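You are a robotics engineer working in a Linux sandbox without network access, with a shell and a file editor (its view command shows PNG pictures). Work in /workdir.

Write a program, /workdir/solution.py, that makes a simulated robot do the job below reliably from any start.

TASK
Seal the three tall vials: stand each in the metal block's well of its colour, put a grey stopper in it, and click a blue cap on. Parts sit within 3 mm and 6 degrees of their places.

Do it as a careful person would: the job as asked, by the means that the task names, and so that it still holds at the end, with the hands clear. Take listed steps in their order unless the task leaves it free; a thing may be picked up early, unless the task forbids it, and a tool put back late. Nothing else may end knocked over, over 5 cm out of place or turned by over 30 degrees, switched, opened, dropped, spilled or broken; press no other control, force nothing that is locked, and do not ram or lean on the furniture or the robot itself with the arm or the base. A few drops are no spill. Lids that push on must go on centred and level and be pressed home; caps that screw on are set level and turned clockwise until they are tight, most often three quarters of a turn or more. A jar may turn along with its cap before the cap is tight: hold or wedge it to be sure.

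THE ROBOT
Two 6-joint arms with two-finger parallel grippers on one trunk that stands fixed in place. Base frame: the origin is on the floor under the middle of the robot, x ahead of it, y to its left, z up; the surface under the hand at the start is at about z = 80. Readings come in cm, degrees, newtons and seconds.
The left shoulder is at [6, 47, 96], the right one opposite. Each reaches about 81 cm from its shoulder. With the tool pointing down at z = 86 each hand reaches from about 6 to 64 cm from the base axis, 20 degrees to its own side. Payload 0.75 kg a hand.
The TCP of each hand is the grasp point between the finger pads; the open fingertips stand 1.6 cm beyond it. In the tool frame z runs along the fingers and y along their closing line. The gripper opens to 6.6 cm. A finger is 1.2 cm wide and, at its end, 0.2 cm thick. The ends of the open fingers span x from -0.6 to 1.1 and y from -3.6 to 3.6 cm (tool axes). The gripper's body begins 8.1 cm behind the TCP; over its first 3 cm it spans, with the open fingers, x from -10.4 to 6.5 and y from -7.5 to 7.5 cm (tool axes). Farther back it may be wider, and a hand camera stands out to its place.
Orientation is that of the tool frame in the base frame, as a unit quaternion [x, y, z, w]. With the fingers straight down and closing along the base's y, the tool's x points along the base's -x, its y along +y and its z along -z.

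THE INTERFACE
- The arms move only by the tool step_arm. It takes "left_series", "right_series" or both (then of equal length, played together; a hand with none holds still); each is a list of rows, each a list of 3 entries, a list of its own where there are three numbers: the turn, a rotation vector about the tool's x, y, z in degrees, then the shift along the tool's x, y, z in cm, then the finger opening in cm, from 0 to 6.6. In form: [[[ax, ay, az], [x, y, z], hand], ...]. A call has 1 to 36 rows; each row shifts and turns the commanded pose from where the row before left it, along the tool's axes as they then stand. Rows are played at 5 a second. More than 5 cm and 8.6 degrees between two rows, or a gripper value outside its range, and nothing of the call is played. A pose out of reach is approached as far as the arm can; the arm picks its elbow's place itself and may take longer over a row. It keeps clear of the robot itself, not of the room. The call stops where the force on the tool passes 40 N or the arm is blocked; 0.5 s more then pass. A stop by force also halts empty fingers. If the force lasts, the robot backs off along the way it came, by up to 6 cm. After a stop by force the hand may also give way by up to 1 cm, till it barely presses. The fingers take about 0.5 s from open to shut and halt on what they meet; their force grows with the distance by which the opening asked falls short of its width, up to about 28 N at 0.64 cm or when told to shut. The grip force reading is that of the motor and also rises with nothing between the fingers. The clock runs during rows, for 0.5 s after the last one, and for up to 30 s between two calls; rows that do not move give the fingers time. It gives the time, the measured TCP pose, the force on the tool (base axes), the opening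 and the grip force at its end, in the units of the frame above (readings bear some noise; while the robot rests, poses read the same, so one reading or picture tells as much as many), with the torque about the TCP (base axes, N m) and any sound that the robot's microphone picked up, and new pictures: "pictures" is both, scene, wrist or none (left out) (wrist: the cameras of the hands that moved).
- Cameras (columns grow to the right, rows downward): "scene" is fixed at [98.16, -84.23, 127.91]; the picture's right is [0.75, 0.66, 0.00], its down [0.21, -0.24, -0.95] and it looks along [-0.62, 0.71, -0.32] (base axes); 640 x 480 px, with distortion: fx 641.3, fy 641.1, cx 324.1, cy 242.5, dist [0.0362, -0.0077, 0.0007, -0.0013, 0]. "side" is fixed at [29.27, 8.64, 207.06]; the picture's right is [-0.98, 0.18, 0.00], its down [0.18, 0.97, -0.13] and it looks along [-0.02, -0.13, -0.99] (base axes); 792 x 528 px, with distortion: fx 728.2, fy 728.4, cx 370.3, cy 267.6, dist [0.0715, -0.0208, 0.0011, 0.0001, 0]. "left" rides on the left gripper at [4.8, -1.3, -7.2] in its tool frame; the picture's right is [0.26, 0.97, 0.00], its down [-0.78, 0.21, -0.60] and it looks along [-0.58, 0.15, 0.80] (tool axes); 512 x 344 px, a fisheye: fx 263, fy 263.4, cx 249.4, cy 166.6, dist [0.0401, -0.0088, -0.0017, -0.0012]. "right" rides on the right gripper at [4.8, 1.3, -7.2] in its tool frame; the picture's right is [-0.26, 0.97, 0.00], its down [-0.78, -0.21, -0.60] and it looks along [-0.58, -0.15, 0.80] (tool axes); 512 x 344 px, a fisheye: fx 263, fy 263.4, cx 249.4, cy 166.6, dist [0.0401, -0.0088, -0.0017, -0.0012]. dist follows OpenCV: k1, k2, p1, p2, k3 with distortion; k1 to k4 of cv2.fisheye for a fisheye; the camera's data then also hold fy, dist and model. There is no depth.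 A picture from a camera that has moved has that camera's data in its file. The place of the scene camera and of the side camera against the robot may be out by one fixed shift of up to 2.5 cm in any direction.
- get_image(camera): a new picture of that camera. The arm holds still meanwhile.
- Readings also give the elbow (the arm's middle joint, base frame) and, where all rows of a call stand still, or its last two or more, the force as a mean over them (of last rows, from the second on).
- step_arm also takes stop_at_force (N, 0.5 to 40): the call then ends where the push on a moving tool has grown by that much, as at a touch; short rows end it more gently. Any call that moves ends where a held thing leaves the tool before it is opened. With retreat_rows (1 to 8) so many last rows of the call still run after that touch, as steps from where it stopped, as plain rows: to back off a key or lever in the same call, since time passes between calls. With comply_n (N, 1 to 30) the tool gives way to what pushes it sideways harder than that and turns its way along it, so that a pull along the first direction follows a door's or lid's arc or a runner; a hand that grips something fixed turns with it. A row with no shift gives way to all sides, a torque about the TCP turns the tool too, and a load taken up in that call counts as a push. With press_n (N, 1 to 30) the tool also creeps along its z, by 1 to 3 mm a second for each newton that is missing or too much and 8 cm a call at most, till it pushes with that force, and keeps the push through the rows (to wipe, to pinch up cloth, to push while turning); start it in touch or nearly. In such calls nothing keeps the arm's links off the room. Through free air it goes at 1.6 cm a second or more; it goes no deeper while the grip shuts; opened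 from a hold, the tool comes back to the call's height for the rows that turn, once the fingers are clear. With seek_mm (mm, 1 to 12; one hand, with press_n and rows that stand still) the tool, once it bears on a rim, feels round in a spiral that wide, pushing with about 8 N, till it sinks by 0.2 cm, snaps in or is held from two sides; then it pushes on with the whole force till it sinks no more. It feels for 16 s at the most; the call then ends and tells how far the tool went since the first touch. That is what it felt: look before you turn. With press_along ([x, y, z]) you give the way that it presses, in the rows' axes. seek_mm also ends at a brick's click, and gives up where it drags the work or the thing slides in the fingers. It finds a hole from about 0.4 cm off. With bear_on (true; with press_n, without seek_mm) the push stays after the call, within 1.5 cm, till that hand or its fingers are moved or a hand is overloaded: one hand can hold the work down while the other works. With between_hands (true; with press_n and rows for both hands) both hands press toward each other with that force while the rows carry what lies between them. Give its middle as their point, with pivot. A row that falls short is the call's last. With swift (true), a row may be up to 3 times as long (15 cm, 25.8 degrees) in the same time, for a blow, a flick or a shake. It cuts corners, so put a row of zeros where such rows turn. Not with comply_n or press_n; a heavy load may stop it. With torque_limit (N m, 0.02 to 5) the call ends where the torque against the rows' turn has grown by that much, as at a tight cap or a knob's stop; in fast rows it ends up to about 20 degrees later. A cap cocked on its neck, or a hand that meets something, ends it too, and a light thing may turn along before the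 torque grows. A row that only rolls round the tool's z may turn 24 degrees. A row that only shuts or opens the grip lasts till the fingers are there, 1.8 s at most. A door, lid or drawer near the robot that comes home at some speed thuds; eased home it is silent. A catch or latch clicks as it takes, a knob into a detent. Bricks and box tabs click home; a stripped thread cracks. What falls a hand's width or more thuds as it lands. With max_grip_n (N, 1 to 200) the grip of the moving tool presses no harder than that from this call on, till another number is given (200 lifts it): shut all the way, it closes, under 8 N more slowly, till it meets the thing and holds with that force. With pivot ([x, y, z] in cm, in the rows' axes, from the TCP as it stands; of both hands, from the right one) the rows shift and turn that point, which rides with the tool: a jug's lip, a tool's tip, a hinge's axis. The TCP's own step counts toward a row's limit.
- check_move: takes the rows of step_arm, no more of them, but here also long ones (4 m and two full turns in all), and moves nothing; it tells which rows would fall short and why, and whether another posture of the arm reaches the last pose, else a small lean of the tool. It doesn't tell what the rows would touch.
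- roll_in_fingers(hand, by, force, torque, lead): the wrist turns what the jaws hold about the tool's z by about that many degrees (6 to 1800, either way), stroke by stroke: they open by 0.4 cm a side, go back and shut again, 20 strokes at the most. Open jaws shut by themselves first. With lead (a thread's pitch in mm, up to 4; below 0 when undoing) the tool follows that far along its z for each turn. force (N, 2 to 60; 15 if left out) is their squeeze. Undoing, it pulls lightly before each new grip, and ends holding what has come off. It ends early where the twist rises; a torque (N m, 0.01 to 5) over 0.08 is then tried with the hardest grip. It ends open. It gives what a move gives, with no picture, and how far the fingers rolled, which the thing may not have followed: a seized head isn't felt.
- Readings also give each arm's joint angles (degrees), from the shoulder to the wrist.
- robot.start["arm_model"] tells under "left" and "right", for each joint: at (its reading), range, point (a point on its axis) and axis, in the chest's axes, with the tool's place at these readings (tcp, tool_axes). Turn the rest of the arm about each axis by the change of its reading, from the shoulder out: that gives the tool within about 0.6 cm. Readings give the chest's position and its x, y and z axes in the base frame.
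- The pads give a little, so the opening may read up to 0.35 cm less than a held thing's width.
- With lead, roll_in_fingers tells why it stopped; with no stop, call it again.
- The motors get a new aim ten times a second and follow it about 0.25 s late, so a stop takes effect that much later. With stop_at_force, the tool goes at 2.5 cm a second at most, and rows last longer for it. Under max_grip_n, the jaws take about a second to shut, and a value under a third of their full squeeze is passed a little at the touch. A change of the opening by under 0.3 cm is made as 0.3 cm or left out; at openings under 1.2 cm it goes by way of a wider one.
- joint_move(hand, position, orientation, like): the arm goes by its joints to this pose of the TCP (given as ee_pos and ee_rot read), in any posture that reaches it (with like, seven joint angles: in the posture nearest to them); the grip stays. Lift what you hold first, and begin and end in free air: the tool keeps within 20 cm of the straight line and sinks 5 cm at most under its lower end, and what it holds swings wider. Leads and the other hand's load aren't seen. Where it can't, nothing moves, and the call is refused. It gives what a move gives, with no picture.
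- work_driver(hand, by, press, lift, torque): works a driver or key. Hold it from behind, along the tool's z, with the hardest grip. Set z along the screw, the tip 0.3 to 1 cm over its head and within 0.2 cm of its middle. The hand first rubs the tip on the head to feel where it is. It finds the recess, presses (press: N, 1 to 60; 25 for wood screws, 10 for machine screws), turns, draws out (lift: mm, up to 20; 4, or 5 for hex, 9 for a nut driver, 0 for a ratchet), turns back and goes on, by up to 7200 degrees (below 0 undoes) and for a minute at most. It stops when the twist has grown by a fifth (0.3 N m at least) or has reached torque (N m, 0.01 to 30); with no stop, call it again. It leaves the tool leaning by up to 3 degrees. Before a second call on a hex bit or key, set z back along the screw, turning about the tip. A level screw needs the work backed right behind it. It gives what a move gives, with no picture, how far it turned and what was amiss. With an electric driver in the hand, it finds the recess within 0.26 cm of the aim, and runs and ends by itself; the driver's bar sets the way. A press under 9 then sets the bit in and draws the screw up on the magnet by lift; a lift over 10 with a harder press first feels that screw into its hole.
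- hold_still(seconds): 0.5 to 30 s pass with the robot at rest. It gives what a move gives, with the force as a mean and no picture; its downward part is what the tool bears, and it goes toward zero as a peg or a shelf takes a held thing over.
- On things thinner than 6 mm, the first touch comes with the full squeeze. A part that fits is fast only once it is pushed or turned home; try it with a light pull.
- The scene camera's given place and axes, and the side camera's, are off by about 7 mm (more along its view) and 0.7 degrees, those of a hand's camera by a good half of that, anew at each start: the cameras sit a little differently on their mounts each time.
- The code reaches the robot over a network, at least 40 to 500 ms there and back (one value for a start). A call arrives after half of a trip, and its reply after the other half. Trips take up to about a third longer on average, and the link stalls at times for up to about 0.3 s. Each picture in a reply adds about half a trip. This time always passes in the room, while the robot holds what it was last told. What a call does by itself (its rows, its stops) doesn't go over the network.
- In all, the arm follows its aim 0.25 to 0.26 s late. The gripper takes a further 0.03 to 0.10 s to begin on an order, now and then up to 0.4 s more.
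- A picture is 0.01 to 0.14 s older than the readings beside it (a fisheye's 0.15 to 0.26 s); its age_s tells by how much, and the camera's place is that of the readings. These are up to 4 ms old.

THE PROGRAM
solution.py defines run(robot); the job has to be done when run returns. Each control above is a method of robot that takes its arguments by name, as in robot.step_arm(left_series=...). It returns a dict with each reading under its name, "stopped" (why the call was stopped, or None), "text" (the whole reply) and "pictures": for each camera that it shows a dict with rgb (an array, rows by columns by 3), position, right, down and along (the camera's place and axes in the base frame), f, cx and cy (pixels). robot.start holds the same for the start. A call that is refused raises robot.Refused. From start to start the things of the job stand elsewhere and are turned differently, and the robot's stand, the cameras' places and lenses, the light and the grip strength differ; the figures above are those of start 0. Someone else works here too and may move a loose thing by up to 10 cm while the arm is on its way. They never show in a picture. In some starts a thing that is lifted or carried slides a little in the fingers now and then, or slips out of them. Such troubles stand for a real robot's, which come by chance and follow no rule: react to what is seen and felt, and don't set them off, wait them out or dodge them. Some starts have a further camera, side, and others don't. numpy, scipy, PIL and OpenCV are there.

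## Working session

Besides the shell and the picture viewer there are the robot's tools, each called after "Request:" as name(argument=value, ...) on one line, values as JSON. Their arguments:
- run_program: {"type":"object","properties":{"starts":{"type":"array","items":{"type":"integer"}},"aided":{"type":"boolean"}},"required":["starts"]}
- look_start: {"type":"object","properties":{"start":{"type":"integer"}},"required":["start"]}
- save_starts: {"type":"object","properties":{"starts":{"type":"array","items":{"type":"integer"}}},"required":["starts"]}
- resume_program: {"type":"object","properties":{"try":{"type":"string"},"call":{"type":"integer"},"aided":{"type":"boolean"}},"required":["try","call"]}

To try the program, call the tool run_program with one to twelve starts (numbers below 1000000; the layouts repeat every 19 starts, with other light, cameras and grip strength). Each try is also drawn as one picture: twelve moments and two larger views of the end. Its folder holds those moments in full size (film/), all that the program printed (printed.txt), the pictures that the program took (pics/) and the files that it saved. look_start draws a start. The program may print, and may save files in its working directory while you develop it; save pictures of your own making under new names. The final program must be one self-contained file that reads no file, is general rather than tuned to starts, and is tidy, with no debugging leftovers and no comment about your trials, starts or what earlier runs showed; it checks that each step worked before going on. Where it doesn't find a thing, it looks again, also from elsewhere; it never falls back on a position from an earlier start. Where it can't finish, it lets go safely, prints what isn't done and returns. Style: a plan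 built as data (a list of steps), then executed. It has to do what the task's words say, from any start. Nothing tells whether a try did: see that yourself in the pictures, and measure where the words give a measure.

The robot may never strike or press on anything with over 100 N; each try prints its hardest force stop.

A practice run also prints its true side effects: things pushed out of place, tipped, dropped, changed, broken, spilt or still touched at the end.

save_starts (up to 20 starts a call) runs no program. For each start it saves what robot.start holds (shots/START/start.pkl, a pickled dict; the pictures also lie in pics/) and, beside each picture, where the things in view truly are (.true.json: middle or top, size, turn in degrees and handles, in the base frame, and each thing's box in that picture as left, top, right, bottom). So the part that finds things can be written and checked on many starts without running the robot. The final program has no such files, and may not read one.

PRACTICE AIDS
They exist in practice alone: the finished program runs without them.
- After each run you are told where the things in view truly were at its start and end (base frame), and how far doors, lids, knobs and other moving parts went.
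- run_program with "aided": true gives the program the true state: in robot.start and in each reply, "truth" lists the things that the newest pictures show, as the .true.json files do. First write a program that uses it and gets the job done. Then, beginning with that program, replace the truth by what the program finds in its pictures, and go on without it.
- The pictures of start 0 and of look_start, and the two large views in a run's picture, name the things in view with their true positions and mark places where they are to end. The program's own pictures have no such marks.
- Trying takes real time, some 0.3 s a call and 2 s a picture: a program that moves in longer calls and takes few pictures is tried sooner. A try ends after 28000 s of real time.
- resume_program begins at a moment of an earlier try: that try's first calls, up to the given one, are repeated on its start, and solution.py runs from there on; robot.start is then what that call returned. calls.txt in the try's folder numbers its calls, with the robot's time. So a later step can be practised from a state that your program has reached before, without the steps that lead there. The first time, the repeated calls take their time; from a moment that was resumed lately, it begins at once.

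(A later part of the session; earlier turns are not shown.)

```bash
cd /workdir && cat src/c_hand.py src/d_survey.py
```

```text
# ---------------------------------------------------------------- hand and arm calibration

# One finger about its inner face, in the tool frame: corners of the tip, and the way the
# two long edges run that the hand's camera sees.
TIP_NEAR, TIP_FAR = np.array([0.87, 0.0, 1.56]), np.array([-0.10, 0.0, 1.56])
TIP_BACK = TIP_NEAR + [0.0, 0.25, 0.0]
FAR_EDGE, NEAR_EDGE = np.array([-0.362, 0.1, -1.0]), np.array([0.203, 0.424, -1.0])
KNUCKLE = np.array([[x, y, z] for x in (-1.0, 2.5) for y in (0.6, 3.8) for z in (-3.0, -6.0)])


def both_fingers(points, width):
    return [(points + [0, width / 2, 0]) * [1, side, 1] for side in (-1, 1)]


def finger_mask(picture, p, R, width, grow=3):
    """Where the fingers of the tool at (p, R) are in the picture."""
    steps = np.linspace(0, 7, 15)[:, None]
    blade = np.vstack([TIP_FAR + FAR_EDGE * steps, TIP_BACK + NEAR_EDGE * steps,
                       TIP_NEAR + [0.203, 0.1, -1] * steps])
    slices = [blade[[i, i + 1, i + 15, i + 16, i + 30, i + 31]] for i in range(14)]
    mask = np.zeros(picture.hidden.shape, np.uint8)
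    for solid in slices + [KNUCKLE]:
        for points in both_fingers(solid, width):
            pixels = np.round(picture.project(p + points @ R.T)).astype(np.int32)
            cv2.fillConvexPoly(mask, cv2.convexHull(pixels), 1)
    return cv2.dilate(mask, np.ones((grow, grow), np.uint8))


def fit_fingers(pictures, c, R):
    """The camera's true place (c, R) in the tool frame, from the fingers' edges in
    pictures given as (picture, opening)."""
    lines = [(TIP_NEAR, TIP_FAR - TIP_NEAR, np.linspace(0.2, 0.8, 8), 1),
             (TIP_FAR, FAR_EDGE, np.linspace(0.3, 4, 16), 1),
             (TIP_BACK, NEAR_EDGE, np.linspace(0.3, 3, 16), -1)]
    points = np.vstack([start + way * at[:, None] for start, way, at, _ in lines])
    ahead = np.vstack([start + way * (at[:, None] + 0.01 * sense)
                       for start, way, at, sense in lines])
    spread = np.r_[[0.35] * 3, np.radians([0.3] * 3)]

    def project(picture, x, where):
        picture.c, picture.R = c + x[:3], turn(x[3:]) @ R
        return picture.project(where)

    x = np.zeros(6)
    for reach in (24, 20, 12, 6, 3, 2, 2):
        rows = []
        for picture, width in pictures:
            kept = picture.c, picture.R
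            for side, here, there in zip((-1, 1), both_fingers(points, width),
                                         both_fingers(ahead, width)):
                pixels = project(picture, x, here)
                normals = unit(project(picture, x, there) - pixels)[:, ::-1] * [-side, side]
                offset, found = picture.edges("dark", pixels, normals, reach)
                J = [((project(picture, x + 1e-4 * e, here) - pixels) * normals).sum(1) * 1e4
                     for e in np.eye(6)]
                rows.append(np.column_stack(J + [offset])[found])
            picture.c, picture.R = kept
        J, offset = np.hsplit(np.vstack(rows), [6])
        offset, step = offset[:, 0], np.zeros(6)
        for scale in (reach, reach / 2, reach / 4, reach / 4):
            weight = 1 / len(pictures) / (1 + ((offset - J @ step) / scale) ** 2) ** 2
            step = np.linalg.solve(J.T @ (J * weight[:, None]) + np.diag(spread ** -2.0),
                                   J.T @ (weight * offset) - x / spread ** 2)
        x += step
    share = (np.abs(offset - J @ step) < 0.8).sum() / (2 * len(points) * len(pictures))
    return c + x[:3], turn(x[3:]) @ R, share


# What can be off in an arm: joint zeros (6), sag of four joints under the arm's weight,
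# the camera's turn (3) and shift (3) on the tool, and the place of the arm's foot (3).
ARM_SPREAD = np.r_[np.radians([1.5, 1.0, 1.0, 3.0, 3.0, 3.0]), np.radians([0.1, 0.2, 0.5, 0.5]),
                   np.radians([0.4] * 3), [0.15] * 3, [0.25] * 3]


def weight_torques(p, axes, points):
    """Gravity's torque on joints two to five, in rough units."""
    links = [((points[1] + points[2]) / 2, 1.0, 1), ((points[2] + points[4]) / 2, 0.8, 3),
             ((points[4] + p) / 2, 0.8, 4)]
    return np.array([sum(axes[j] @ np.cross(at - points[j], -UP * mass / 10)
                         for at, mass, last in links if j <= last) for j in range(1, 5)])


def true_cameras(error, c, R, axes, points, torques):
    """Where cameras truly are that read (c, R), for an arm with this error; all stacked."""
    c = c + R @ error[13:16]
    R = R @ turn(error[10:13])
    off = np.tile(error[:6], (len(c), 1))
    off[:, 1:5] += torques * error[6:10]
    for j in reversed(range(6)):
        Q = turn(axes[:, j] * off[:, j:j + 1])
        c = points[:, j] + np.einsum("nij,nj->ni", Q, c - points[:, j])
        R = Q @ R
    return c + error[16:19], R


# ---------------------------------------------------------------- what stands where

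@dataclass(eq=False)
class View:
    """A picture, with the arm's readings in the form that `true_cameras` takes."""
    hand: str
    picture: Picture
    reading: tuple
    found: list = field(default_factory=list)       # (kind, colour, ray in the camera's axes)


@dataclass(eq=False)
class Mark:
    """A thing that stands on the bench, and the rays along which views have seen it."""
    kind: str
    colour: str
    at: np.ndarray
    rays: dict = field(default_factory=dict)
    belief: float = 0.0     # rises when it is seen, falls when it should be and isn't
    seen: int = 0           # the number of the last view that showed it
    gone: bool = False


class Survey:
    """The things on the bench and the arms' errors, adjusted together."""

    def __init__(self):
        self.error = {hand: np.zeros(len(ARM_SPREAD)) for hand in HANDS}
        self.views, self.marks = [], []

    def place(self, view):
        c, R = true_cameras(self.error[view.hand], *(x[None] for x in view.reading))
        view.picture.c, view.picture.R = c[0], R[0]

    def take_in(self, view):
        picture = view.picture
        view.found = [(fit.kind, fit.colour, unit((fit.centre - picture.c) @ picture.R))
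                      for fit in picture.standing_things()]
        self.views.append(view)

    def learn(self, view):
        """Calibrate on this view, too."""
        self.take_in(view)
        self.match(view, 2.5)
        self.adjust(2.5)

    def update(self, view):
        """Bring the marks up to date, leaving the calibration as it is."""
        self.take_in(view)
        self.match(view, 0.7)
        self.check(view)

    def match(self, view, gate):
        """Give each find to the nearest mark of its sort, or begin a new mark."""
        self.place(view)
        picture = view.picture
        for kind, colour, ray in view.found:
            way = picture.R @ ray
            distance = (BENCH + SHAPES[kind].height - picture.c[2]) / min(way[2], -0.05)
            at = picture.c + way * distance
            alike = [m for m in self.marks if (m.kind, m.colour) == (kind, colour)
                     and not m.gone and view not in m.rays]
            misses = [np.linalg.norm(np.cross(m.at - at, way)) for m in alike]
            single = gate > 1 and kind in ("ring", "vial")
            if alike and min(misses) < gate * (2.5 if single else 1):
                mark = alike[int(np.argmin(misses))]
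            else:
                mark = Mark(kind, colour, at)
                self.marks.append(mark)
            mark.rays[view], mark.seen = ray, self.views.index(view)
            mark.belief = min(max(mark.belief, 0) + 1, 4)

    def check(self, view):
        """Look straight at each mark that the view should show and hasn't."""
        picture = view.picture
        for mark in self.marks:
            if mark.gone or view in mark.rays or np.linalg.norm(mark.at - picture.c) > 40:
                continue
            if picture.shows(mark.kind, mark.at) < 0.85:
                continue
            fit = picture.fit(mark.kind, mark.colour, mark.at, reach=3.0)
            if fit and fit.support > 0.55 and fit.agreement > 0.7 and self.agrees(fit, mark, view):
                mark.rays[view] = unit((fit.centre - picture.c) @ picture.R)
                mark.belief = min(mark.belief + 0.5, 4)
            else:
                mark.belief -= 0.5
        self.marks = [m for m in self.marks if m.belief > -1 or len(m.rays) > 3]

    @staticmethod
    def agrees(fit, mark, view):
        ray, off = mark.at - view.picture.c, fit.centre - mark.at
        return (np.linalg.norm(np.cross(unit(ray), off)) < 0.4
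                and abs(unit(ray) @ off) < 0.1 * np.linalg.norm(ray))

    def rebuild(self):
        """Sort all finds afresh, ever more strictly, as the calibration gets better."""
        for gate in (1.0, 0.6):
            self.marks = []
            for view in self.views:
                self.match(view, gate)
            self.adjust(gate)
        for view in self.views:
            self.place(view)
            self.check(view)
        self.adjust(gate)

    def adjust(self, gate):
        """Robust least squares over the arms' errors and the places of the marks."""
        marks = [m for m in self.marks if len(m.rays) > 1]
        if not marks:
            return
        number = {view: i for i, view in enumerate(self.views)}
        views, which, rays = map(np.array, zip(*[(number[view], k, ray) for k, m in enumerate(marks)
                                                 for view, ray in m.rays.items()]))
        sides = np.array([HANDS.index(view.hand) for view in self.views])
        readings = [np.array(x) for x in zip(*[view.reading for view in self.views])]
        errors = np.array([self.error[hand] for hand in HANDS])
        places = np.array([m.at for m in marks])
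        blur = np.array([0.06 if m.kind == "vial" else 0.03 for m in marks])[which]

        def misses(errors, places):
            (c0, R0), (c1, R1) = (true_cameras(error, *readings) for error in errors)
            c, R = np.where(sides[:, None], c1, c0), np.where(sides[:, None, None], R1, R0)
            ways = np.einsum("ni,nij->nj", places[which] - c[views], R[views])
            noise = np.hypot(0.0015, blur / np.linalg.norm(ways, axis=1))
            return (unit(ways) - rays) / noise[:, None]

        n, rows = len(ARM_SPREAD), np.arange(len(rays))
        prior = np.r_[np.tile(ARM_SPREAD, 2) ** -2.0, np.full(2 * len(marks), 1e-2)]
        for scale in (12 * gate, 5 * gate, max(2.0, 2 * gate)):
            miss = misses(errors, places)
            J = np.zeros((len(rays), 3, len(prior)))
            for k, e in enumerate(np.eye(n)):
                J[rows, :, sides[views] * n + k] = (misses(errors + 1e-5 * e, places) - miss) * 1e5
            for k, e in enumerate(np.eye(3)[:2]):
                J[rows, :, 2 * n + 2 * which + k] = (misses(errors, places + 1e-5 * e) - miss) * 1e5
            weight = np.repeat(1 / (1 + (miss ** 2).sum(1) / scale ** 2), 3)
            J = J.reshape(-1, len(prior))
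            drift = np.r_[errors.ravel(), np.zeros(2 * len(marks))]
            step = np.linalg.solve(J.T @ (J * weight[:, None]) + np.diag(prior),
                                   -J.T @ (weight * miss.ravel()) - prior * drift)
            errors = errors + step[:2 * n].reshape(2, n)
            places[:, :2] += step[2 * n:].reshape(-1, 2)
        self.error = dict(zip(HANDS, errors))
        self.misfit = np.median(np.linalg.norm(miss, axis=1))
        for mark, at in zip(marks, places):
            mark.at = at

    def standing(self, kind, colour=None):
        """The marks of this sort, the surest first."""
        marks = [m for m in self.marks if m.kind == kind and colour in (None, m.colour)
                 and not m.gone and m.belief > 0]
        return sorted(marks, key=lambda m: (-m.belief, -len(m.rays)))

    def wells(self):
        """Each well's place, from the latest two rings that lie the right way apart."""
        rings = [(i, m) for i, colour in enumerate(COLOURS) for m in self.standing("ring", colour)]
        pairs = [(min(a.seen, b.seen), a.belief + b.belief + j - i, i, a.at, (b.at - a.at) / (j - i))
                 for (i, a), (j, b) in combinations(rings, 2)
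                 if i < j and abs(apart(a.at, b.at) - PITCH * (j - i)) < 0.45]
        if not pairs:
            return None
        first, at, stride = max(pairs, key=lambda pair: pair[:2])[2:]
        return {colour: at + stride * (i - first) for i, colour in enumerate(COLOURS)}


class Fix:
    """Where a thing is, from its expected height and its fits in several close pictures."""

    def __init__(self, at):
        self.at, self.weight, self.count = at, np.diag([1.0, 1.0, 0.12 ** -2]), 0

    def add(self, picture, fit, offset=0.0):
        ray = fit.centre - picture.c
        by_size = 0.03 if fit.kind == "vial" else 0.008
        spread = (np.linalg.inv(fit.information[:3, :3] + 1e-3 * np.eye(3))
                  + 0.003 ** 2 * (ray @ ray) * np.eye(3) + by_size ** 2 * np.outer(ray, ray))
        weight = np.linalg.inv(spread)
        self.weight = self.weight + weight
        self.at = self.at + np.linalg.solve(self.weight, weight @ (fit.centre + offset - self.at))
        self.count += 1
```

```bash
cd /workdir && cat src/e_arm.py src/f_room.py
```

```text
# ---------------------------------------------------------------- one arm

LONGEST_REACH = 59.7        # from the shoulder to the wrist, short of a straight elbow
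EASY_REACH = 58.3           # the same with a margin, for planning
HAND_LENGTH = 20.0
PLAY = np.radians([0.27, 0.75, 0.42, 0.12, 0.14, 0.22])     # friction lets a joint trail this far
SOFTNESS = np.radians([0.45, 0.21, 0.22, 0.35, 0.07, 2.2])  # it gives this much for each N m
DOWN = leaning(0, 0)


class Arm:
    """Moves one arm to true poses and takes its camera's pictures."""

    def __init__(self, robot, hand, survey):
        start = robot.start
        self.robot, self.hand, self.survey = robot, hand, survey
        self.side = 1 if hand == "left" else -1
        self.chain = Chain(start["arm_model"][hand], np.array(start["chest position"]))
        self.heard, self.parked = "", False
        self.read(start)
        self.aim, self.opening, self.slack = self.q, self.width, np.zeros(6)
        picture, (p, R) = Picture(start["pictures"][hand]), self.chain.forward(self.q)[:2]
        self.camera = (picture.c - p) @ R, R.T @ picture.R

    def read(self, reply):
        p = np.array(reply[self.hand + "_ee_pos"])
        R = Rotation.from_quat(reply[self.hand + "_ee_rot"]).as_matrix()
        rough = np.radians(reply[self.hand + "_joint angles"])[Chain.USED]
        exact = self.chain.inverse(p, R, rough)
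        self.q = rough if exact is None else exact
        self.width = reply[self.hand + "_width"]
        self.push = reply[self.hand + "_contact_force"][2]
        self.heard += str(reply.get("heard") or "")
        self.reply = reply

    def reading(self, p, R, axes, points):
        return (p + R @ self.camera[0], R @ self.camera[1], axes, points,
                weight_torques(p, axes, points))

    def corrected(self, *state):
        c, R = true_cameras(self.survey.error[self.hand], *(x[None] for x in self.reading(*state)))
        R = R[0] @ self.camera[1].T
        return c[0] - R @ self.camera[0], R

    def pose(self):
        """Where the tool truly is."""
        return self.corrected(*self.chain.forward(self.q))

    def at(self, point):
        """Where this point of the tool frame truly is."""
        p, R = self.pose()
        return p + R @ point

    def bearing(self, p):
        return azimuth_of(p - self.chain.shoulder)

    def stretch(self, p, R):
        return np.linalg.norm(p - HAND_LENGTH * R[:, 2] - self.chain.shoulder)

    def drawn_in(self, p, R):
        """The nearest place to p, at its height, that the tool reaches with ease."""
        inward = -level(self.bearing(p - HAND_LENGTH * R[:, 2]))
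        places = (p + inward * way for way in np.arange(0, 40, 0.25))
        return next((x for x in places if self.stretch(x, R) <= EASY_REACH), p)

    def polar(self, p, R):
        """A pose as the wrist's bearing and radius, the tool's height, its twist and its tilt."""
        wrist, azimuth = p - HAND_LENGTH * R[:, 2], azimuth_of(R[:, 1]) - 90
        bearing = self.bearing(wrist)
        return np.r_[bearing, apart(wrist, self.chain.shoulder), p[2],
                     (azimuth - bearing + 180) % 360 - 180,
                     turn_between(DOWN, turn(UP * np.radians(-azimuth)) @ R)]

    def from_polar(self, polar):
        R = turn(UP * np.radians(polar[0] + polar[3])) @ turn(polar[4:]) @ DOWN
        p = self.chain.shoulder + level(polar[0]) * polar[1] + HAND_LENGTH * R[:, 2]
        return np.r_[p[:2], polar[2]], R

    def joints(self, p, R, seed=None):
        """Joints that truly put the tool at (p, R), or None if they are beyond the arm."""
        if seed is None:
            bearing, twist = self.polar(p, R)[[0, 3]]
            seed = np.radians([-bearing * self.side, 10, 80, 0, 70, twist * self.side])
        q = self.chain.inverse(p, R, seed, self.corrected)
        if q is None:
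            return None
        low, high = self.chain.limits.T
        points = self.chain.forward(q)[3]
        within = np.all((q > low + 0.04) & (q < high - 0.04))
        return q if within and np.linalg.norm(points[4] - points[1]) <= LONGEST_REACH else None

    def play(self, path, opening=None, picture=False):
        """Command these joint angles, one row each."""
        self.opening = self.opening if opening is None else opening
        poses = [self.chain.forward(q)[:2] for q in [self.aim, *path]]
        rows = [[np.degrees(R.T @ turn_between(R, next_R)).round(6).tolist(),
                 (R.T @ (next_p - p)).tolist(), float(min(self.opening, 6.6))]
                for (p, R), (next_p, next_R) in zip(poses, poses[1:])]
        try:
            self.read(self.robot.step_arm(**{self.hand + "_series": rows},
                                          pictures="wrist" if picture else "none"))
        except self.robot.Refused as refusal:
            raise Trouble(f"the {self.hand} arm refused a move: {refusal}") from refusal
        self.parked = False
        for q in path:
            self.aim, self.slack = q, np.clip(self.slack + q - self.aim, -PLAY, PLAY)
        if self.reply["stopped"] or "out of reach" in self.reply["text"]:
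            self.aim, self.slack = self.q, np.zeros(6)
        if self.reply["stopped"]:
            raise Trouble(f"the {self.hand} arm was stopped: {self.reply['stopped']}")

    def sweep(self, p, R, opening=None, pace=3.0):
        """Move through free air to (p, R), round the shoulder, so that a load stays upright."""
        first, goal = self.polar(*self.corrected(*self.chain.forward(self.aim))), self.polar(p, R)
        rough = [self.from_polar(x) for x in np.linspace(first, goal, 9)]
        rows = 8 * max(max(np.linalg.norm(b[0] - a[0]) / pace,
                           np.degrees(np.linalg.norm(turn_between(a[1], b[1]))) / 6.5)
                       for a, b in zip(rough, rough[1:]))
        path = [self.aim]
        for polar in np.linspace(first, goal, int(rows) + 2)[1:]:
            path.append(self.joints(*self.from_polar(polar), path[-1]))
            if path[-1] is None:
                raise Trouble("a place is out of reach")
        for i in range(1, len(path), 36):
            self.play(path[i:i + 36], opening)

    def park(self, tilt=np.zeros(3)):
        if not self.parked:
            self.sweep(*self.from_polar(np.r_[14 * self.side, 13, BENCH + 24, 0, tilt]), pace=4.0)
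            self.parked = True

    def levers(self, point):
        """How the joints shift the tool's point, and how a shift of the tool turns the joints."""
        here, facing, axes, points = self.chain.forward(self.q)
        to_joints = np.linalg.pinv(np.vstack([np.cross(axes, here - points).T, axes.T]))[:, :3]
        return np.cross(axes, here + facing @ point - points).T, to_joints

    def step(self, target, point, pace=1.0):
        """Shift the tool, unturned, so that its point comes to the target, allowing for play."""
        miss = target - self.at(point)
        to_point, to_joints = self.levers(point)
        shift = miss.copy()
        for _ in range(40):
            ahead = self.slack + to_joints @ shift
            shift += 0.7 * (miss - to_point @ (ahead - np.clip(ahead, -PLAY, PLAY)))
        (p, R), path = self.corrected(*self.chain.forward(self.aim)), [self.aim]
        for share in np.linspace(0, 1, int(np.linalg.norm(shift) / pace) + 3)[1:]:
            path.append(self.chain.inverse(p + shift * share, R, path[-1], self.corrected))
            if path[-1] is None:
                raise Trouble("a place is out of reach")
        self.play(path[1:])

    def lower(self, target, point):
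        """Let the tool's point down to the target in short steps, till it bears on something."""
        here, free = self.at(point), 3.5
        for _ in range(int((here[2] - target[2]) / 0.3) + 5):
            way = target - here
            if way[2] > -0.12:
                break
            steer = 0.8 if apart(here, target) > 0.06 else 0.0
            self.step(here + way * [steer, steer, 1 / np.ceil(-way[2] / 0.4)], point)
            before, here = here, self.at(point)
            if before[2] - here[2] > 0.25:
                free = min(max(free, self.push), 6.0)
            elif self.push > free + 3.5:
                break
        return here[2]

    def settle(self, target, point, tolerance):
        """Come down to the target, from above again as long as it is missed."""
        for tries in range(4):
            if tries:
                self.step(target + UP * 1.0, point)
            self.lower(target, point)
            if apart(self.at(point), target) < tolerance * (1 + tries / 4):
                break

    def press(self, target, point, limit):
        """Push the tool's point straight down, ever harder, till something snaps, the force is
        at its limit or the point is at the target; then ease off."""
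        rest, slack = self.aim, self.slack
        for _ in range(14):
            way = target - self.at(point)
            if "snap" in self.heard or self.push > limit or way[2] > 0:
                break
            to_point, to_joints = self.levers(point)
            more = SOFTNESS * (-0.04 * UP @ to_point) + to_joints @ (way * [0.8, 0.8, 0])
            self.play(np.linspace(self.aim, self.aim + more, 5)[1:])
        self.play(np.linspace(self.aim, rest, 5)[1:])
        self.slack = slack

    def grip(self, opening):
        self.play([self.aim] * 3, opening)

    def look(self):
        """A view from where the arm rests."""
        self.play([self.aim] * 2, picture=True)
        view = View(self.hand, Picture(self.reply["pictures"][self.hand]),
                    self.reading(*self.chain.forward(self.q)))
        self.survey.place(view)
        view.picture.hidden = finger_mask(view.picture, *self.pose(), self.width)
        return view

    def find_fingers(self):
        """Tell the camera's true place on the tool from the fingers' edges."""
        picture = self.look().picture
        c, R, share = fit_fingers([(picture, self.width)], *self.camera)
        if share > 0.7:
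            self.camera = c, R
        return share > 0.7


# ---------------------------------------------------------------- room for the hand

SAFE = BENCH + 11.5         # nothing of the job reaches up to here
LEANS = (0, 10, 18, 25, 30, 35, 40, 45)


@dataclass(frozen=True)
class Part:
    """How a part is handled.  Heights are those of its point, over the bench."""
    radius: float
    pad: tuple              # a place on the finger pads through which its axis runs
    depth: float            # how far the fingertips reach below its point
    entry: float            # where it begins to enter its place
    seat: float             # where it ends


PARTS = {"vial": Part(1.15, (0.3, 0, 0.6), 0.5, 7.5, 5.55),
         "stopper": Part(0.96, (0.36, 0, 1.1), 0.45, 9.5, 8.67),
         "cap": Part(1.3, (0.36, 0, 1.1), 0.4, 9.6, 8.5)}


@dataclass
class Solid:
    """An upright box, grown by a radius; with no box, a cylinder."""
    at: np.ndarray
    top: float
    radius: float = 0.0
    half: tuple = (0.0, 0.0)
    azimuth: float = 0.0

    def distance(self, points):
        axes = np.column_stack([level(self.azimuth), level(self.azimuth + 90)])
        out = np.abs((points - self.at) @ axes) - self.half
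        side = np.linalg.norm(np.maximum(out, 0), axis=-1) + np.minimum(out.max(-1), 0) - self.radius
        above = points[..., 2] - self.top
        return np.where((side > 0) & (above > 0), np.hypot(side, above), np.maximum(side, above))


def row_solid(first, last, width, top):
    """The bar in which a row of holes runs from the first to the last."""
    return Solid((first + last) / 2, top, 0.0, (apart(first, last) / 2 + 2.4, width / 2),
                 azimuth_of(last - first))


def hand_points(opening):
    """Points on the fingers, the camera and the gripper's body, in the tool frame."""
    back = np.linspace(0, 9.6, 13)[:, None]
    edges = [TIP_FAR + FAR_EDGE * back, TIP_NEAR + [0.203, 0.1, -1] * back,
             TIP_BACK + NEAR_EDGE * back, TIP_FAR + [0, 0.25, 0] + [-0.362, 0.424, -1] * back]
    blade = np.vstack(edges + [(a + b) / 2 for a, b in zip(edges, edges[1:] + edges[:1])])
    body = [[x, y, -8.1] for x in np.linspace(-10.4, 6.5, 10) for y in np.linspace(-7.5, 7.5, 9)]
    camera = [[x, y, -6.3] for x in (3.5, 5.0, 6.5) for y in np.linspace(-3, 3, 5)]
    return np.vstack([*both_fingers(blade, opening), body, camera])


def grasp_point(kind, lean):
    """Where the point of an upright part lies in the frame of a tool that leans so."""
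    part, up = PARTS[kind], leaning(0, lean).T @ UP
    lowest = min(TIP_NEAR @ up, TIP_FAR @ up)
    return part.pad + up * (lowest + part.depth - part.pad @ up)


def opening_for(kind):
    return 2 * PARTS[kind].radius + 1.5


@dataclass
class Stance:
    """How a hand stands to a place, and where its TCP waits above it."""
    arm: Arm
    lean: float
    R: np.ndarray
    hover: np.ndarray
    cost: float

    def lookouts(self, at, steepest=0.0, aside=0.0):
        """Places at the hover's height from which the camera sees `at` well."""
        camera, sideways = self.R @ self.arm.camera[0], self.R[:, 1] * -self.arm.side
        ahead, drop = np.cross(self.R[:, 1], UP), self.hover[2] + camera[2] - at[2]
        for more, shift in ((0, aside), (7, aside + 2.0), (3, -aside - 3.0)):
            slant = np.radians(max(self.lean + 13, steepest) + more)
            place = at - ahead * (drop * np.tan(slant) + camera @ ahead) - sideways * shift
            place = self.arm.drawn_in(np.r_[place[:2], self.hover[2]], self.R)
            if self.arm.joints(place, self.R) is not None:
                yield place


def best_stance(arm, kind, lean, low, rise, solids):
    """The roomiest way for this arm to bring a part's point straight down by `rise` to `low`."""
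    point, shape, part = grasp_point(kind, lean), SHAPES[kind], PARTS[kind]
    hand = hand_points(opening_for(kind))
    load = cylinder(point, leaning(0, lean).T @ UP, part.radius, shape.foot, shape.top)
    sightline = np.linspace(point, arm.camera[0], 8)
    near = [solid for solid in solids if solid.distance(low) < 15]
    climb = SAFE + shape.foot - low[2]
    options = []
    for twist in range(-90, 91, 10):
        R = leaning(arm.bearing(low) + twist, lean)
        bottom = low - R @ point
        top = bottom + UP * rise
        stretch = max(arm.stretch(bottom, R), arm.stretch(top, R))
        if stretch > EASY_REACH:
            continue
        hover = arm.drawn_in(bottom + UP * max(climb, rise), R)
        way = np.linspace(top, hover, 5)[:-1]
        points = np.vstack([np.vstack([hand, sightline]) @ R.T + p for p in (bottom, *way[::2])]
                           + [load @ R.T + p for p in way])
        room = min([2.5] + [solid.distance(points).min() for solid in near])
        if room > 0.25:
            cost = (0.8 * (2.5 - room) ** 2 + 2 * max(1 - room, 0) ** 2 / room + (twist / 90) ** 2
                    + (max(stretch - 55, 0) / 3) ** 2 + (lean / 28) ** 2)
            options.append((Stance(arm, lean, R, hover, cost), bottom))
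    for stance, bottom in sorted(options, key=lambda option: option[0].cost)[:4]:
        if all(arm.joints(p, stance.R) is not None for p in (bottom, stance.hover)):
            return stance
    return None
```

```bash
cd /workdir && cat src/g_job.py
```

```text
# ---------------------------------------------------------------- the job

# Where the left hand looks from: x, y, height over the bench, azimuth and lean.
TOUR = [(22, 42, 24, -20, -5), (20, 24, 24, 0, -5), (18, 6, 23, -20, 0), (26, -2, 20, -60, 10),
        (32, 4, 17, -10, 20), (40, 2, 17, -80, 25), (42, 10, 15, -45, 35), (48, 18, 19, -110, 10),
        (38, 16, 16, -40, 0), (30, 22, 15, 10, 25), (28, 16, 16, -110, 15), (44, 34, 20, -100, 0),
        (32, 30, 22, 30, -10)]
HANDOVER_COST = 5.0
IN_WELL = {"vial": "vial", "stopper": "flange", "cap": "cap"}       # what shows of a seated part
OFFSETS = np.array([[x, y, 0] for x in range(-9, 10) for y in range(-9, 10)]) * 0.05
ATTEMPTS = 6


@dataclass
class Load:
    """A part in the fingers; places and directions are in the tool frame."""
    arm: Arm
    kind: str
    colour: str
    lean: float
    point: np.ndarray
    axis: np.ndarray
    width: float
    fit: np.ndarray = None      # where the last picture put it
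    sure: bool = False          # whether the latest picture showed it
    failures: int = 0

    @property
    def foot(self):
        return self.point - self.axis * SHAPES[self.kind].foot


class Job:
    """What is known of the bench, and the steps of the job."""

    def __init__(self, robot):
        self.survey = Survey()
        self.arms = [Arm(robot, hand, self.survey) for hand in HANDS]
        self.wells, self.load = None, None
        self.filled = {colour: [] for colour in COLOURS}
        self.released = set()       # (kind, colour) of parts let go at a well, but not seen seated
        self.clicked = set()        # the wells at which a cap was heard to snap

    # ------------------------------------------------------------ looking

    def use(self, arm):
        """Get the other arm out of this one's way."""
        for other in self.arms:
            if other is not arm:
                other.park(other.polar(*other.pose())[4:] if self.holds(other) else np.zeros(3))

    def holds(self, arm):
        return self.load is not None and self.load.arm is arm

    @staticmethod
    def tour(arm):
        return [(np.array([x, y * arm.side, BENCH + z]), leaning(azimuth * arm.side, lean))
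                for x, y, z, azimuth, lean in TOUR]

    def calibrate(self):
        """Look at the bench from many sides, to learn the arms' errors and what stands where."""
        for arm in self.arms:
            self.use(arm)
            fingers_found = False
            for p, R in self.tour(arm):
                arm.sweep(p, R, pace=4.0)
                fingers_found = fingers_found or arm.find_fingers()
                self.survey.learn(arm.look())
        self.survey.rebuild()
        self.find_block(np.array([45.0, 0.0, BENCH]))

    def look(self, arm):
        view = arm.look()
        if self.holds(arm):
            load, (p, R) = self.load, arm.pose()
            self.watch_load(view.picture)
            shape = SHAPES[load.kind]
            view.picture.hide(cylinder(p + R @ load.point, R @ load.axis,
                                       PARTS[load.kind].radius + 0.1, shape.foot, shape.top))
        return view

    def observe(self, view):
        """Note what the view shows of the loose things."""
        hidden = view.picture.hidden.copy()
        for colour, parts in self.filled.items():
            if parts:
                view.picture.hide(cylinder(self.wells[colour], UP, 1.4, 0, 6.6))
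        self.survey.update(view)
        view.picture.hidden = hidden

    def search(self, name, found, near):
        """Look from one place after another, beginning with those that show `near` best."""
        def remoteness(pose):
            p, R = pose
            return apart(p + (R[:, 2] - 0.3 * R[:, 0]) * (p[2] - BENCH), near)

        free = [arm for arm in self.arms if not self.holds(arm)]
        for arm in sorted(free, key=lambda arm: apart(arm.chain.shoulder, near)):
            for pose in sorted(self.tour(arm), key=remoteness):
                if found():
                    return
                self.use(arm)
                arm.sweep(*pose, opening=6.6, pace=4.0)
                self.observe(arm.look())
        if not found():
            raise Trouble(f"the {name} is nowhere to be seen")

    def find_block(self, near):
        self.search("block", self.survey.wells, near)
        self.wells = self.survey.wells()

    def loose(self, kind, colour):
        """The parts that would do for this well."""
        marks = [m for m in self.survey.standing(kind, colour if kind == "vial" else None)
                 if min(apart(m.at, arm.chain.shoulder) for arm in self.arms) < 72]
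        return marks[:1 if kind == "vial" else sum(kind not in x for x in self.filled.values())]

    def solids(self, without=None):
        """What the hand has to keep clear of, but for one mark or the vial in one well."""
        solids = [Solid(m.at, m.at[2] + SHAPES[kind].top, part.radius)
                  for kind, part in PARTS.items() for m in self.survey.standing(kind)
                  if m is not without and (m.belief > 1 or m.colour in HUES)
                  and not self.filled.get(m.colour)]
        for kind, width in (("small hole", 4.0), ("large hole", 5.0)):
            holes = [m.at for m in self.survey.standing(kind) if m.belief > 1.5]
            solids += [row_solid(a, b, width, a[2]) for a, b in combinations(holes, 2)
                       if min(abs(apart(a, b) - PITCH * n) for n in (1, 2)) < 0.5]
        first, middle, last = self.wells.values()
        solids.append(Solid(middle, middle[2], 0.0, np.array(BLOCK_SIZE[:2]) / 2,
                            azimuth_of(last - first)))
        return solids + [Solid(self.wells[colour], BENCH + 9.2, 1.3)
                         for colour, parts in self.filled.items() if parts and colour != without]

    # ------------------------------------------------------------ choosing

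    def seat(self, kind, colour):
        return np.r_[self.wells[colour][:2], BENCH + PARTS[kind].seat]

    def stance_at_bench(self, arm, lean, kind, at, mark=None):
        return best_stance(arm, kind, lean, at, SHAPES[kind].top + 1.7, self.solids(mark))

    def stance_at_well(self, arm, lean, kind, colour):
        rise = PARTS[kind].entry - PARTS[kind].seat + 1.3
        return best_stance(arm, kind, lean, self.seat(kind, colour), rise, self.solids(colour))

    def stances(self, stance_at, *where):
        """A stance for each arm and lean that has one."""
        stances = {(arm, lean): stance_at(arm, lean, *where) for arm in self.arms for lean in LEANS}
        return {key: stance for key, stance in stances.items() if stance}

    @staticmethod
    def cheapest(takes, leaves):
        """The cost of the best way to carry a part without turning it over, and how to take it."""
        ways = [(takes[key].cost + leaves[key].cost, takes[key]) for key in takes if key in leaves]
        return min(ways, key=lambda way: way[0], default=(np.inf, None))

    def choose(self, kind, colour):
        """Which part to take and how, and where to set it down first if it can't go straight."""
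        marks = self.loose(kind, colour)
        wanting = [colour] + [c for c in COLOURS if c != colour and kind not in self.filled[c]]
        takes = [self.stances(self.stance_at_bench, kind, m.at, m) for m in marks]
        leaves = [self.stances(self.stance_at_well, kind, c) for c in wanting[:len(marks)]]
        costs = [[min(self.cheapest(t, l)[0], 40) for t in takes] for l in leaves]
        best = linear_sum_assignment(costs)[1][0]
        cost, stance = self.cheapest(takes[best], leaves[0])
        spot = None
        for place in self.free_spots(kind, marks[best]) if cost > HANDOVER_COST else ():
            there = self.stances(self.stance_at_bench, kind, place, marks[best])
            first, take = self.cheapest(takes[best], there)
            total = first + self.cheapest(there, leaves[0])[0] + HANDOVER_COST
            if total < cost:
                cost, stance, spot = total, take, place
        if stance is None:
            raise Trouble(f"there is no room to bring a {kind} to the {colour} well")
        return marks[best], stance, spot

    def free_spots(self, kind, mark=None):
        """A few empty places amid the things of the job, where both arms reach well."""
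        known = [m.at[:2] for m in self.survey.marks if len(m.rays) > 2
                 and apart(m.at, self.wells["green"]) < 38 and m.at[0] < self.wells["green"][0] + 6]
        area, solids = cv2.convexHull(np.float32(known)), self.solids(mark)
        grid = [np.array([x, y, BENCH]) for x in range(20, 56, 2) for y in range(-30, 31, 2)
                if cv2.pointPolygonTest(area, (x, y), False) > 0]
        room = np.min([solid.distance(np.array(grid)) for solid in solids], axis=0).clip(max=6)
        far = [max(apart(x, arm.chain.shoulder) for arm in self.arms) for x in grid]
        spots = []
        for i in np.argsort(0.3 * np.maximum(far, 57) - room):
            if room[i] > 3 and len(spots) < 4 and all(apart(grid[i], x) > 5 for x in spots):
                spots.append(grid[i] + UP * SHAPES[kind].height)
        return spots

    # ------------------------------------------------------------ handling

    def rise(self, arm):
        """Take the hand, and its load, straight up out of the way of everything."""
        p, R = arm.pose()
        lowest = min(arm.at(TIP_NEAR)[2], arm.at(TIP_FAR)[2])
        if self.holds(arm):
            lowest = min(lowest, arm.at(self.load.point)[2] - SHAPES[self.load.kind].foot)
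        if lowest < SAFE - 0.7:
            if lowest < SAFE - 4:
                arm.step(arm.drawn_in(p + UP * 3.5, R), np.zeros(3))
            arm.step(arm.drawn_in(p + UP * (SAFE - lowest), R), np.zeros(3), pace=1.5)

    def overlook(self, stance, lookouts, sight, opening=None):
        """Look at a place from one lookout after another, till `sight` finds what it expects."""
        self.use(stance.arm)
        for lookout in lookouts:
            stance.arm.sweep(lookout, stance.R, opening)
            view = self.look(stance.arm)
            self.observe(view)
            if sight(view):
                return True
        return False

    @staticmethod
    def close_in(stance, target, point):
        stance.arm.sweep(stance.hover, stance.R)
        stance.arm.step(target, point, pace=1.5)

    def take(self, mark, stance):
        """Pick a part up from the bench."""
        arm, kind, fix = stance.arm, mark.kind, Fix(mark.at)
        point = grasp_point(kind, stance.lean)

        def sight(view):
            fit = view.picture.sight(kind, mark.colour, fix.at)
            if fit:
                fix.add(view.picture, fit)
            return fit is not None

        lookouts = stance.lookouts(mark.at, 33 if kind == "vial" else 0)
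        there = self.overlook(stance, lookouts, sight, opening_for(kind))
        if there:
            stance = self.stance_at_bench(arm, stance.lean, kind, fix.at, mark)
            if stance is None:
                raise Trouble(f"something has come in the way of the {kind}")
            self.close_in(stance, fix.at + UP * (SHAPES[kind].top + 1.7), point)
            view = arm.look()
            there = sight(view) or view.picture.shows(kind, fix.at) < 0.5
        if there:
            arm.step(fix.at + UP * 1.0, point)
            there = sight(arm.look())
        if not there:
            mark.gone = True
            raise Trouble(f"the {kind} is no longer there")
        arm.settle(fix.at, point, 0.2)
        if np.linalg.norm(arm.at(point) - fix.at) > 0.4:
            raise Trouble(f"the fingers don't get round the {kind}")
        arm.grip(0.0)
        p, R = arm.pose()
        mark.gone = True
        if not -0.4 < arm.width - 2 * PARTS[kind].radius < 0.1:
            arm.grip(opening_for(kind))
            raise Trouble(f"the fingers have missed the {kind}")
        self.load = Load(arm, kind, mark.colour, stance.lean, (fix.at - p) @ R * [1, 0, 1],
                         unit(UP @ R * [1, 0, 1]), arm.width)
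        self.look(arm)
        self.rise(arm)

    def feel_load(self):
        """Tell from the fingers' opening whether the load is still there."""
        load = self.load
        if load and load.arm.width < load.width - 0.6:
            self.load = None
            self.survey.marks.append(Mark(load.kind, load.colour, load.arm.at(load.point), gone=True))
            raise Trouble(f"the {load.kind} has slipped out of the fingers")

    def watch_load(self, picture):
        """Follow the load where it slides in the fingers."""
        self.feel_load()
        load, (p, R) = self.load, self.load.arm.pose()
        last = load.point if load.fit is None else load.fit
        fits = (picture.sight(load.kind, load.colour, p + R @ guess, R @ load.axis)
                for guess in (last, grasp_point(load.kind, load.lean), last - 0.6 * load.axis))
        fit = next(filter(None, fits), None)
        load.sure = fit is not None
        if fit is None:
            return
        seen = (fit.centre - p) @ R
        ray = unit(seen - load.arm.camera[0])
        shift = seen - load.point
        if load.kind == "vial":     # the band tells the vial's bearing well, but not its distance
            shift -= ray * (ray @ shift)
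            if load.fit is not None:
                shift = load.axis * (shift @ load.axis) / (1 - (ray @ load.axis) ** 2)
        load.point, load.fit = load.point + shift * [1, 0, 1], seen

    def let_go(self):
        load, self.load = self.load, None
        load.arm.grip(opening_for(load.kind))
        load.arm.step(load.arm.at(load.point) + UP * 1.2, load.point)

    def set_down(self, spot=None):
        """Stand the load on the bench, at this spot or at any free one."""
        load = self.load
        arm = load.arm
        spots = self.free_spots(load.kind) if spot is None else [spot]
        ways = [(self.stance_at_bench(arm, load.lean, load.kind, spot), spot) for spot in spots]
        stance, spot = next((way for way in ways if way[0]), (None, None))
        if stance is None:
            raise Trouble(f"there is no room to set the {load.kind} down")
        self.overlook(stance, stance.lookouts(spot, aside=4.0), bool)
        if self.stance_at_bench(arm, load.lean, load.kind, spot) is None:
            raise Trouble(f"something has come in the way of the {load.kind}")
        self.close_in(stance, spot + UP * 1.5, load.point)
        self.look(arm)
        arm.lower(spot - UP * 0.15, load.point)
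        self.survey.marks.append(Mark(load.kind, load.colour,
                                      np.r_[arm.at(load.point)[:2], spot[2]], belief=4))
        self.let_go()
        self.rise(arm)

    # ------------------------------------------------------------ at the wells

    @staticmethod
    def over(well, height):
        """The point on the well's axis at this height over the bench."""
        return well + UP * (height - SHAPES["ring"].height)

    def sight_seated(self, picture, kind, colour, well):
        """The fit of a part that sits in its place at this well, or None."""
        seat = self.over(well, PARTS[kind].seat)
        fit = picture.sight(IN_WELL[kind], TINT_OF.get(kind, colour), seat)
        if fit and (kind != "stopper" or picture.opaque(fit.centre + UP * SHAPES[kind].top)):
            return fit
        return None

    def sight_well(self, view, colour, fix):
        """Tell from the ring, and from what stands in it, where the well's axis is.  False if
        the view belies the fix or, for a new fix, fails to bear it out."""
        picture, count = view.picture, fix.count
        shown, fit = picture.shows("ring", fix.at), picture.sight("ring", colour, fix.at)
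        if fit:
            fix.add(picture, fit)
        for kind in self.filled[colour]:
            seat = self.over(fix.at, PARTS[kind].seat)
            shown = max(shown, picture.shows(IN_WELL[kind], seat))
            fit = self.sight_seated(picture, kind, colour, fix.at)
            if fit:
                fix.add(picture, fit, fix.at - seat)
        return fix.count > count or count > 0 and shown < 0.5

    def lose_block(self, arm, colour):
        """Forget where the block was, and look for it."""
        self.rise(arm)
        for mark in self.survey.standing("ring"):
            mark.gone = mark.seen < len(self.survey.views) - 1
        self.find_block(self.wells[colour])
        raise Trouble("the block has been moved")

    def feel_in(self, well):
        """Let the load down into its place.  Where it lands on the rim, try the likeliest
        place beside those that have been tried."""
        load = self.load
        arm, part, drop = load.arm, PARTS[load.kind], SHAPES[load.kind].foot
        odds = np.exp(-np.linalg.norm(OFFSETS, axis=1) / 0.12)
        caught = np.linalg.norm(OFFSETS - OFFSETS[:, None], axis=2) < 0.16
        for _ in range(4):
            aim = well + OFFSETS[np.argmax(caught @ odds)]
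            arm.settle(self.over(aim, part.entry + 0.2 - drop), load.foot, 0.11)
            z = arm.lower(self.over(aim, part.seat - 0.4 - drop), load.foot)
            if z < self.over(well, part.seat + 0.55 - drop)[2]:
                return
            tried = arm.at(load.foot)
            odds[np.linalg.norm((well + OFFSETS - tried)[:, :2], axis=1) < 0.16] *= 0.15
            arm.step(np.r_[tried[:2], self.over(well, part.entry + 1.0 - drop)[2]], load.foot)
            self.look(arm)
        raise Trouble(f"the {load.kind} doesn't go in")

    def insert(self, colour):
        """Put the load in its place at this well."""
        load = self.load
        arm, kind, part = load.arm, load.kind, PARTS[load.kind]
        fix = Fix(self.wells[colour])

        def stance_now():
            stance = self.stance_at_well(arm, load.lean, kind, colour)
            if stance is None:
                load.failures += 2
                raise Trouble(f"the {colour} well has to be reached in another way")
            return stance

        def sight(view):
            return self.sight_well(view, colour, fix)

        stance = stance_now()
        there = self.overlook(stance, stance.lookouts(fix.at, 25, 4.0), sight)
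        if there:
            self.close_in(stance_now(), self.over(fix.at, part.entry + 1.7), load.point)
            there = sight(self.look(arm))
        if there:
            arm.step(self.over(fix.at, part.entry + 1.0 - SHAPES[kind].foot), load.foot)
            there = sight(self.look(arm))
        if not there:
            self.lose_block(arm, colour)
        self.wells[colour] = np.r_[fix.at[:2], self.wells[colour][2]]
        load.failures += 1
        if not load.sure:
            raise Trouble(f"the {kind} doesn't sit straight in the fingers")
        arm.heard = ""
        self.feel_in(fix.at)
        if kind == "cap":
            arm.press(self.over(fix.at, part.seat - 0.45), load.point, 22.0)
        if "snap" in arm.heard:
            self.clicked.add(colour)
        elif not sight(self.look(arm)):
            self.lose_block(arm, colour)
        elif kind == "cap" and not (load.sure and apart(arm.at(load.point), fix.at) < 0.25):
            raise Trouble("the cap has gone on askew")
        self.released.add((kind, colour))
        self.let_go()
        arm.step(self.over(fix.at, part.seat + 2.2), load.point)
        fit = self.sight_seated(arm.look().picture, kind, colour, fix.at)
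        self.rise(arm)
        if fit is None or fit.agreement < 0.7 and kind == "stopper":
            raise Trouble(f"the {kind} isn't seen to sit in its place")
        if kind == "cap" and colour not in self.clicked:
            raise Trouble("the cap hasn't clicked")

    def tamp(self, stance, kind, well):
        """Press a stopper or a cap home with the fingertips; whether it is home."""
        arm, top = stance.arm, self.over(well, PARTS[kind].seat + SHAPES[kind].top)
        tip = TIP_NEAR if stance.lean else (TIP_NEAR + TIP_FAR) / 2
        arm.sweep(stance.hover, stance.R, opening=1.25)
        arm.step(top + UP * 2.0, tip)
        arm.settle(top + UP * 1.0, tip, 0.2)
        arm.heard = ""
        arm.lower(top - UP * 0.5, tip)
        arm.press(top - UP * 0.4, tip, 32.0 if kind == "cap" else 9.0)
        home = "snap" in arm.heard or abs(arm.at(tip)[2] - top[2]) < (0.15 if kind == "cap" else 0.35)
        arm.step(top + UP * 1.5, tip)
        self.rise(arm)
        return home

    def make_good(self, kind, colour):
        """Go back to a part that was let go at this well; whether it is seated in the end."""
        stances = self.stances(self.stance_at_well, kind, colour).values()
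        if not stances:
            raise Trouble(f"the {colour} well is out of reach")
        stance, fix = min(stances, key=lambda stance: stance.cost), Fix(self.wells[colour])

        def found(sight):
            return self.overlook(stance, stance.lookouts(fix.at, 25), sight, 6.6)

        if not found(lambda view: self.sight_well(view, colour, fix)):
            self.lose_block(stance.arm, colour)
        home = kind == "vial" or kind == "cap" and colour in self.clicked
        return ((home or self.tamp(stance, kind, fix.at))
                and found(lambda view: self.sight_seated(view.picture, kind, colour, fix.at)))

    # ------------------------------------------------------------ the steps

    def bring(self, kind, colour):
        """Bring a part of this kind to its place at the well of this colour."""
        load = self.load
        if load and (load.failures > 1 or (load.kind, load.colour) != (kind, TINT_OF.get(kind, colour))
                     or (kind, colour) in self.released):
            self.set_down()
        if (kind, colour) not in self.released or not self.make_good(kind, colour):
            while self.load is None:
                lost = [m.at for m in self.survey.marks if m.kind == kind and m.gone]
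                self.search(kind, lambda: self.loose(kind, colour), (lost or [self.wells[colour]])[-1])
                mark, stance, spot = self.choose(kind, colour)
                self.take(mark, stance)
                self.released.discard((kind, colour))
                if spot is not None:
                    self.set_down(spot)
            self.insert(colour)
        self.filled[colour].append(kind)

    def attempt(self, step, *arguments):
        """Run a step; if it goes wrong, say so and get the hands out of the way."""
        try:
            step(*arguments)
            return True
        except Trouble as trouble:
            print(trouble)
        for action, *about in [(self.feel_load,)] + [(self.rise, arm) for arm in self.arms]:
            try:
                action(*about)
            except Trouble as trouble:
                print(trouble)
        return False

    def insist(self, step, *arguments):
        return any(self.attempt(step, *arguments) for _ in range(3))

    def execute(self, plan):
        """Work through the plan in its order; a step that keeps failing lets its like go first."""
        kinds, tries = list(PARTS), dict.fromkeys(plan, 0)
        while due := [(kind, colour) for kind, colour in plan if tries[kind, colour] < ATTEMPTS
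                      and len(self.filled[colour]) == kinds.index(kind)]:
            step = min(due, key=lambda step: (kinds.index(step[0]), tries[step] // 3))
            tries[step] += 1
            self.attempt(self.bring, *step)

    def withdraw(self):
        """Leave the hands empty and clear of the work."""
        if self.load:
            self.set_down()
        for arm in self.arms:
            arm.park()


def run(robot):
    job = Job(robot)
    if job.insist(job.calibrate):
        farthest_first = sorted(COLOURS, key=lambda colour: -min(
            apart(job.wells[colour], arm.chain.shoulder) for arm in job.arms))
        plan = [(kind, colour) for kind in PARTS for colour in farthest_first]
        job.execute(plan)
    job.insist(job.withdraw)
    for colour, parts in job.filled.items():
        for kind in list(PARTS)[len(parts):]:
            print(f"not done: the {kind} at the {colour} well")
```

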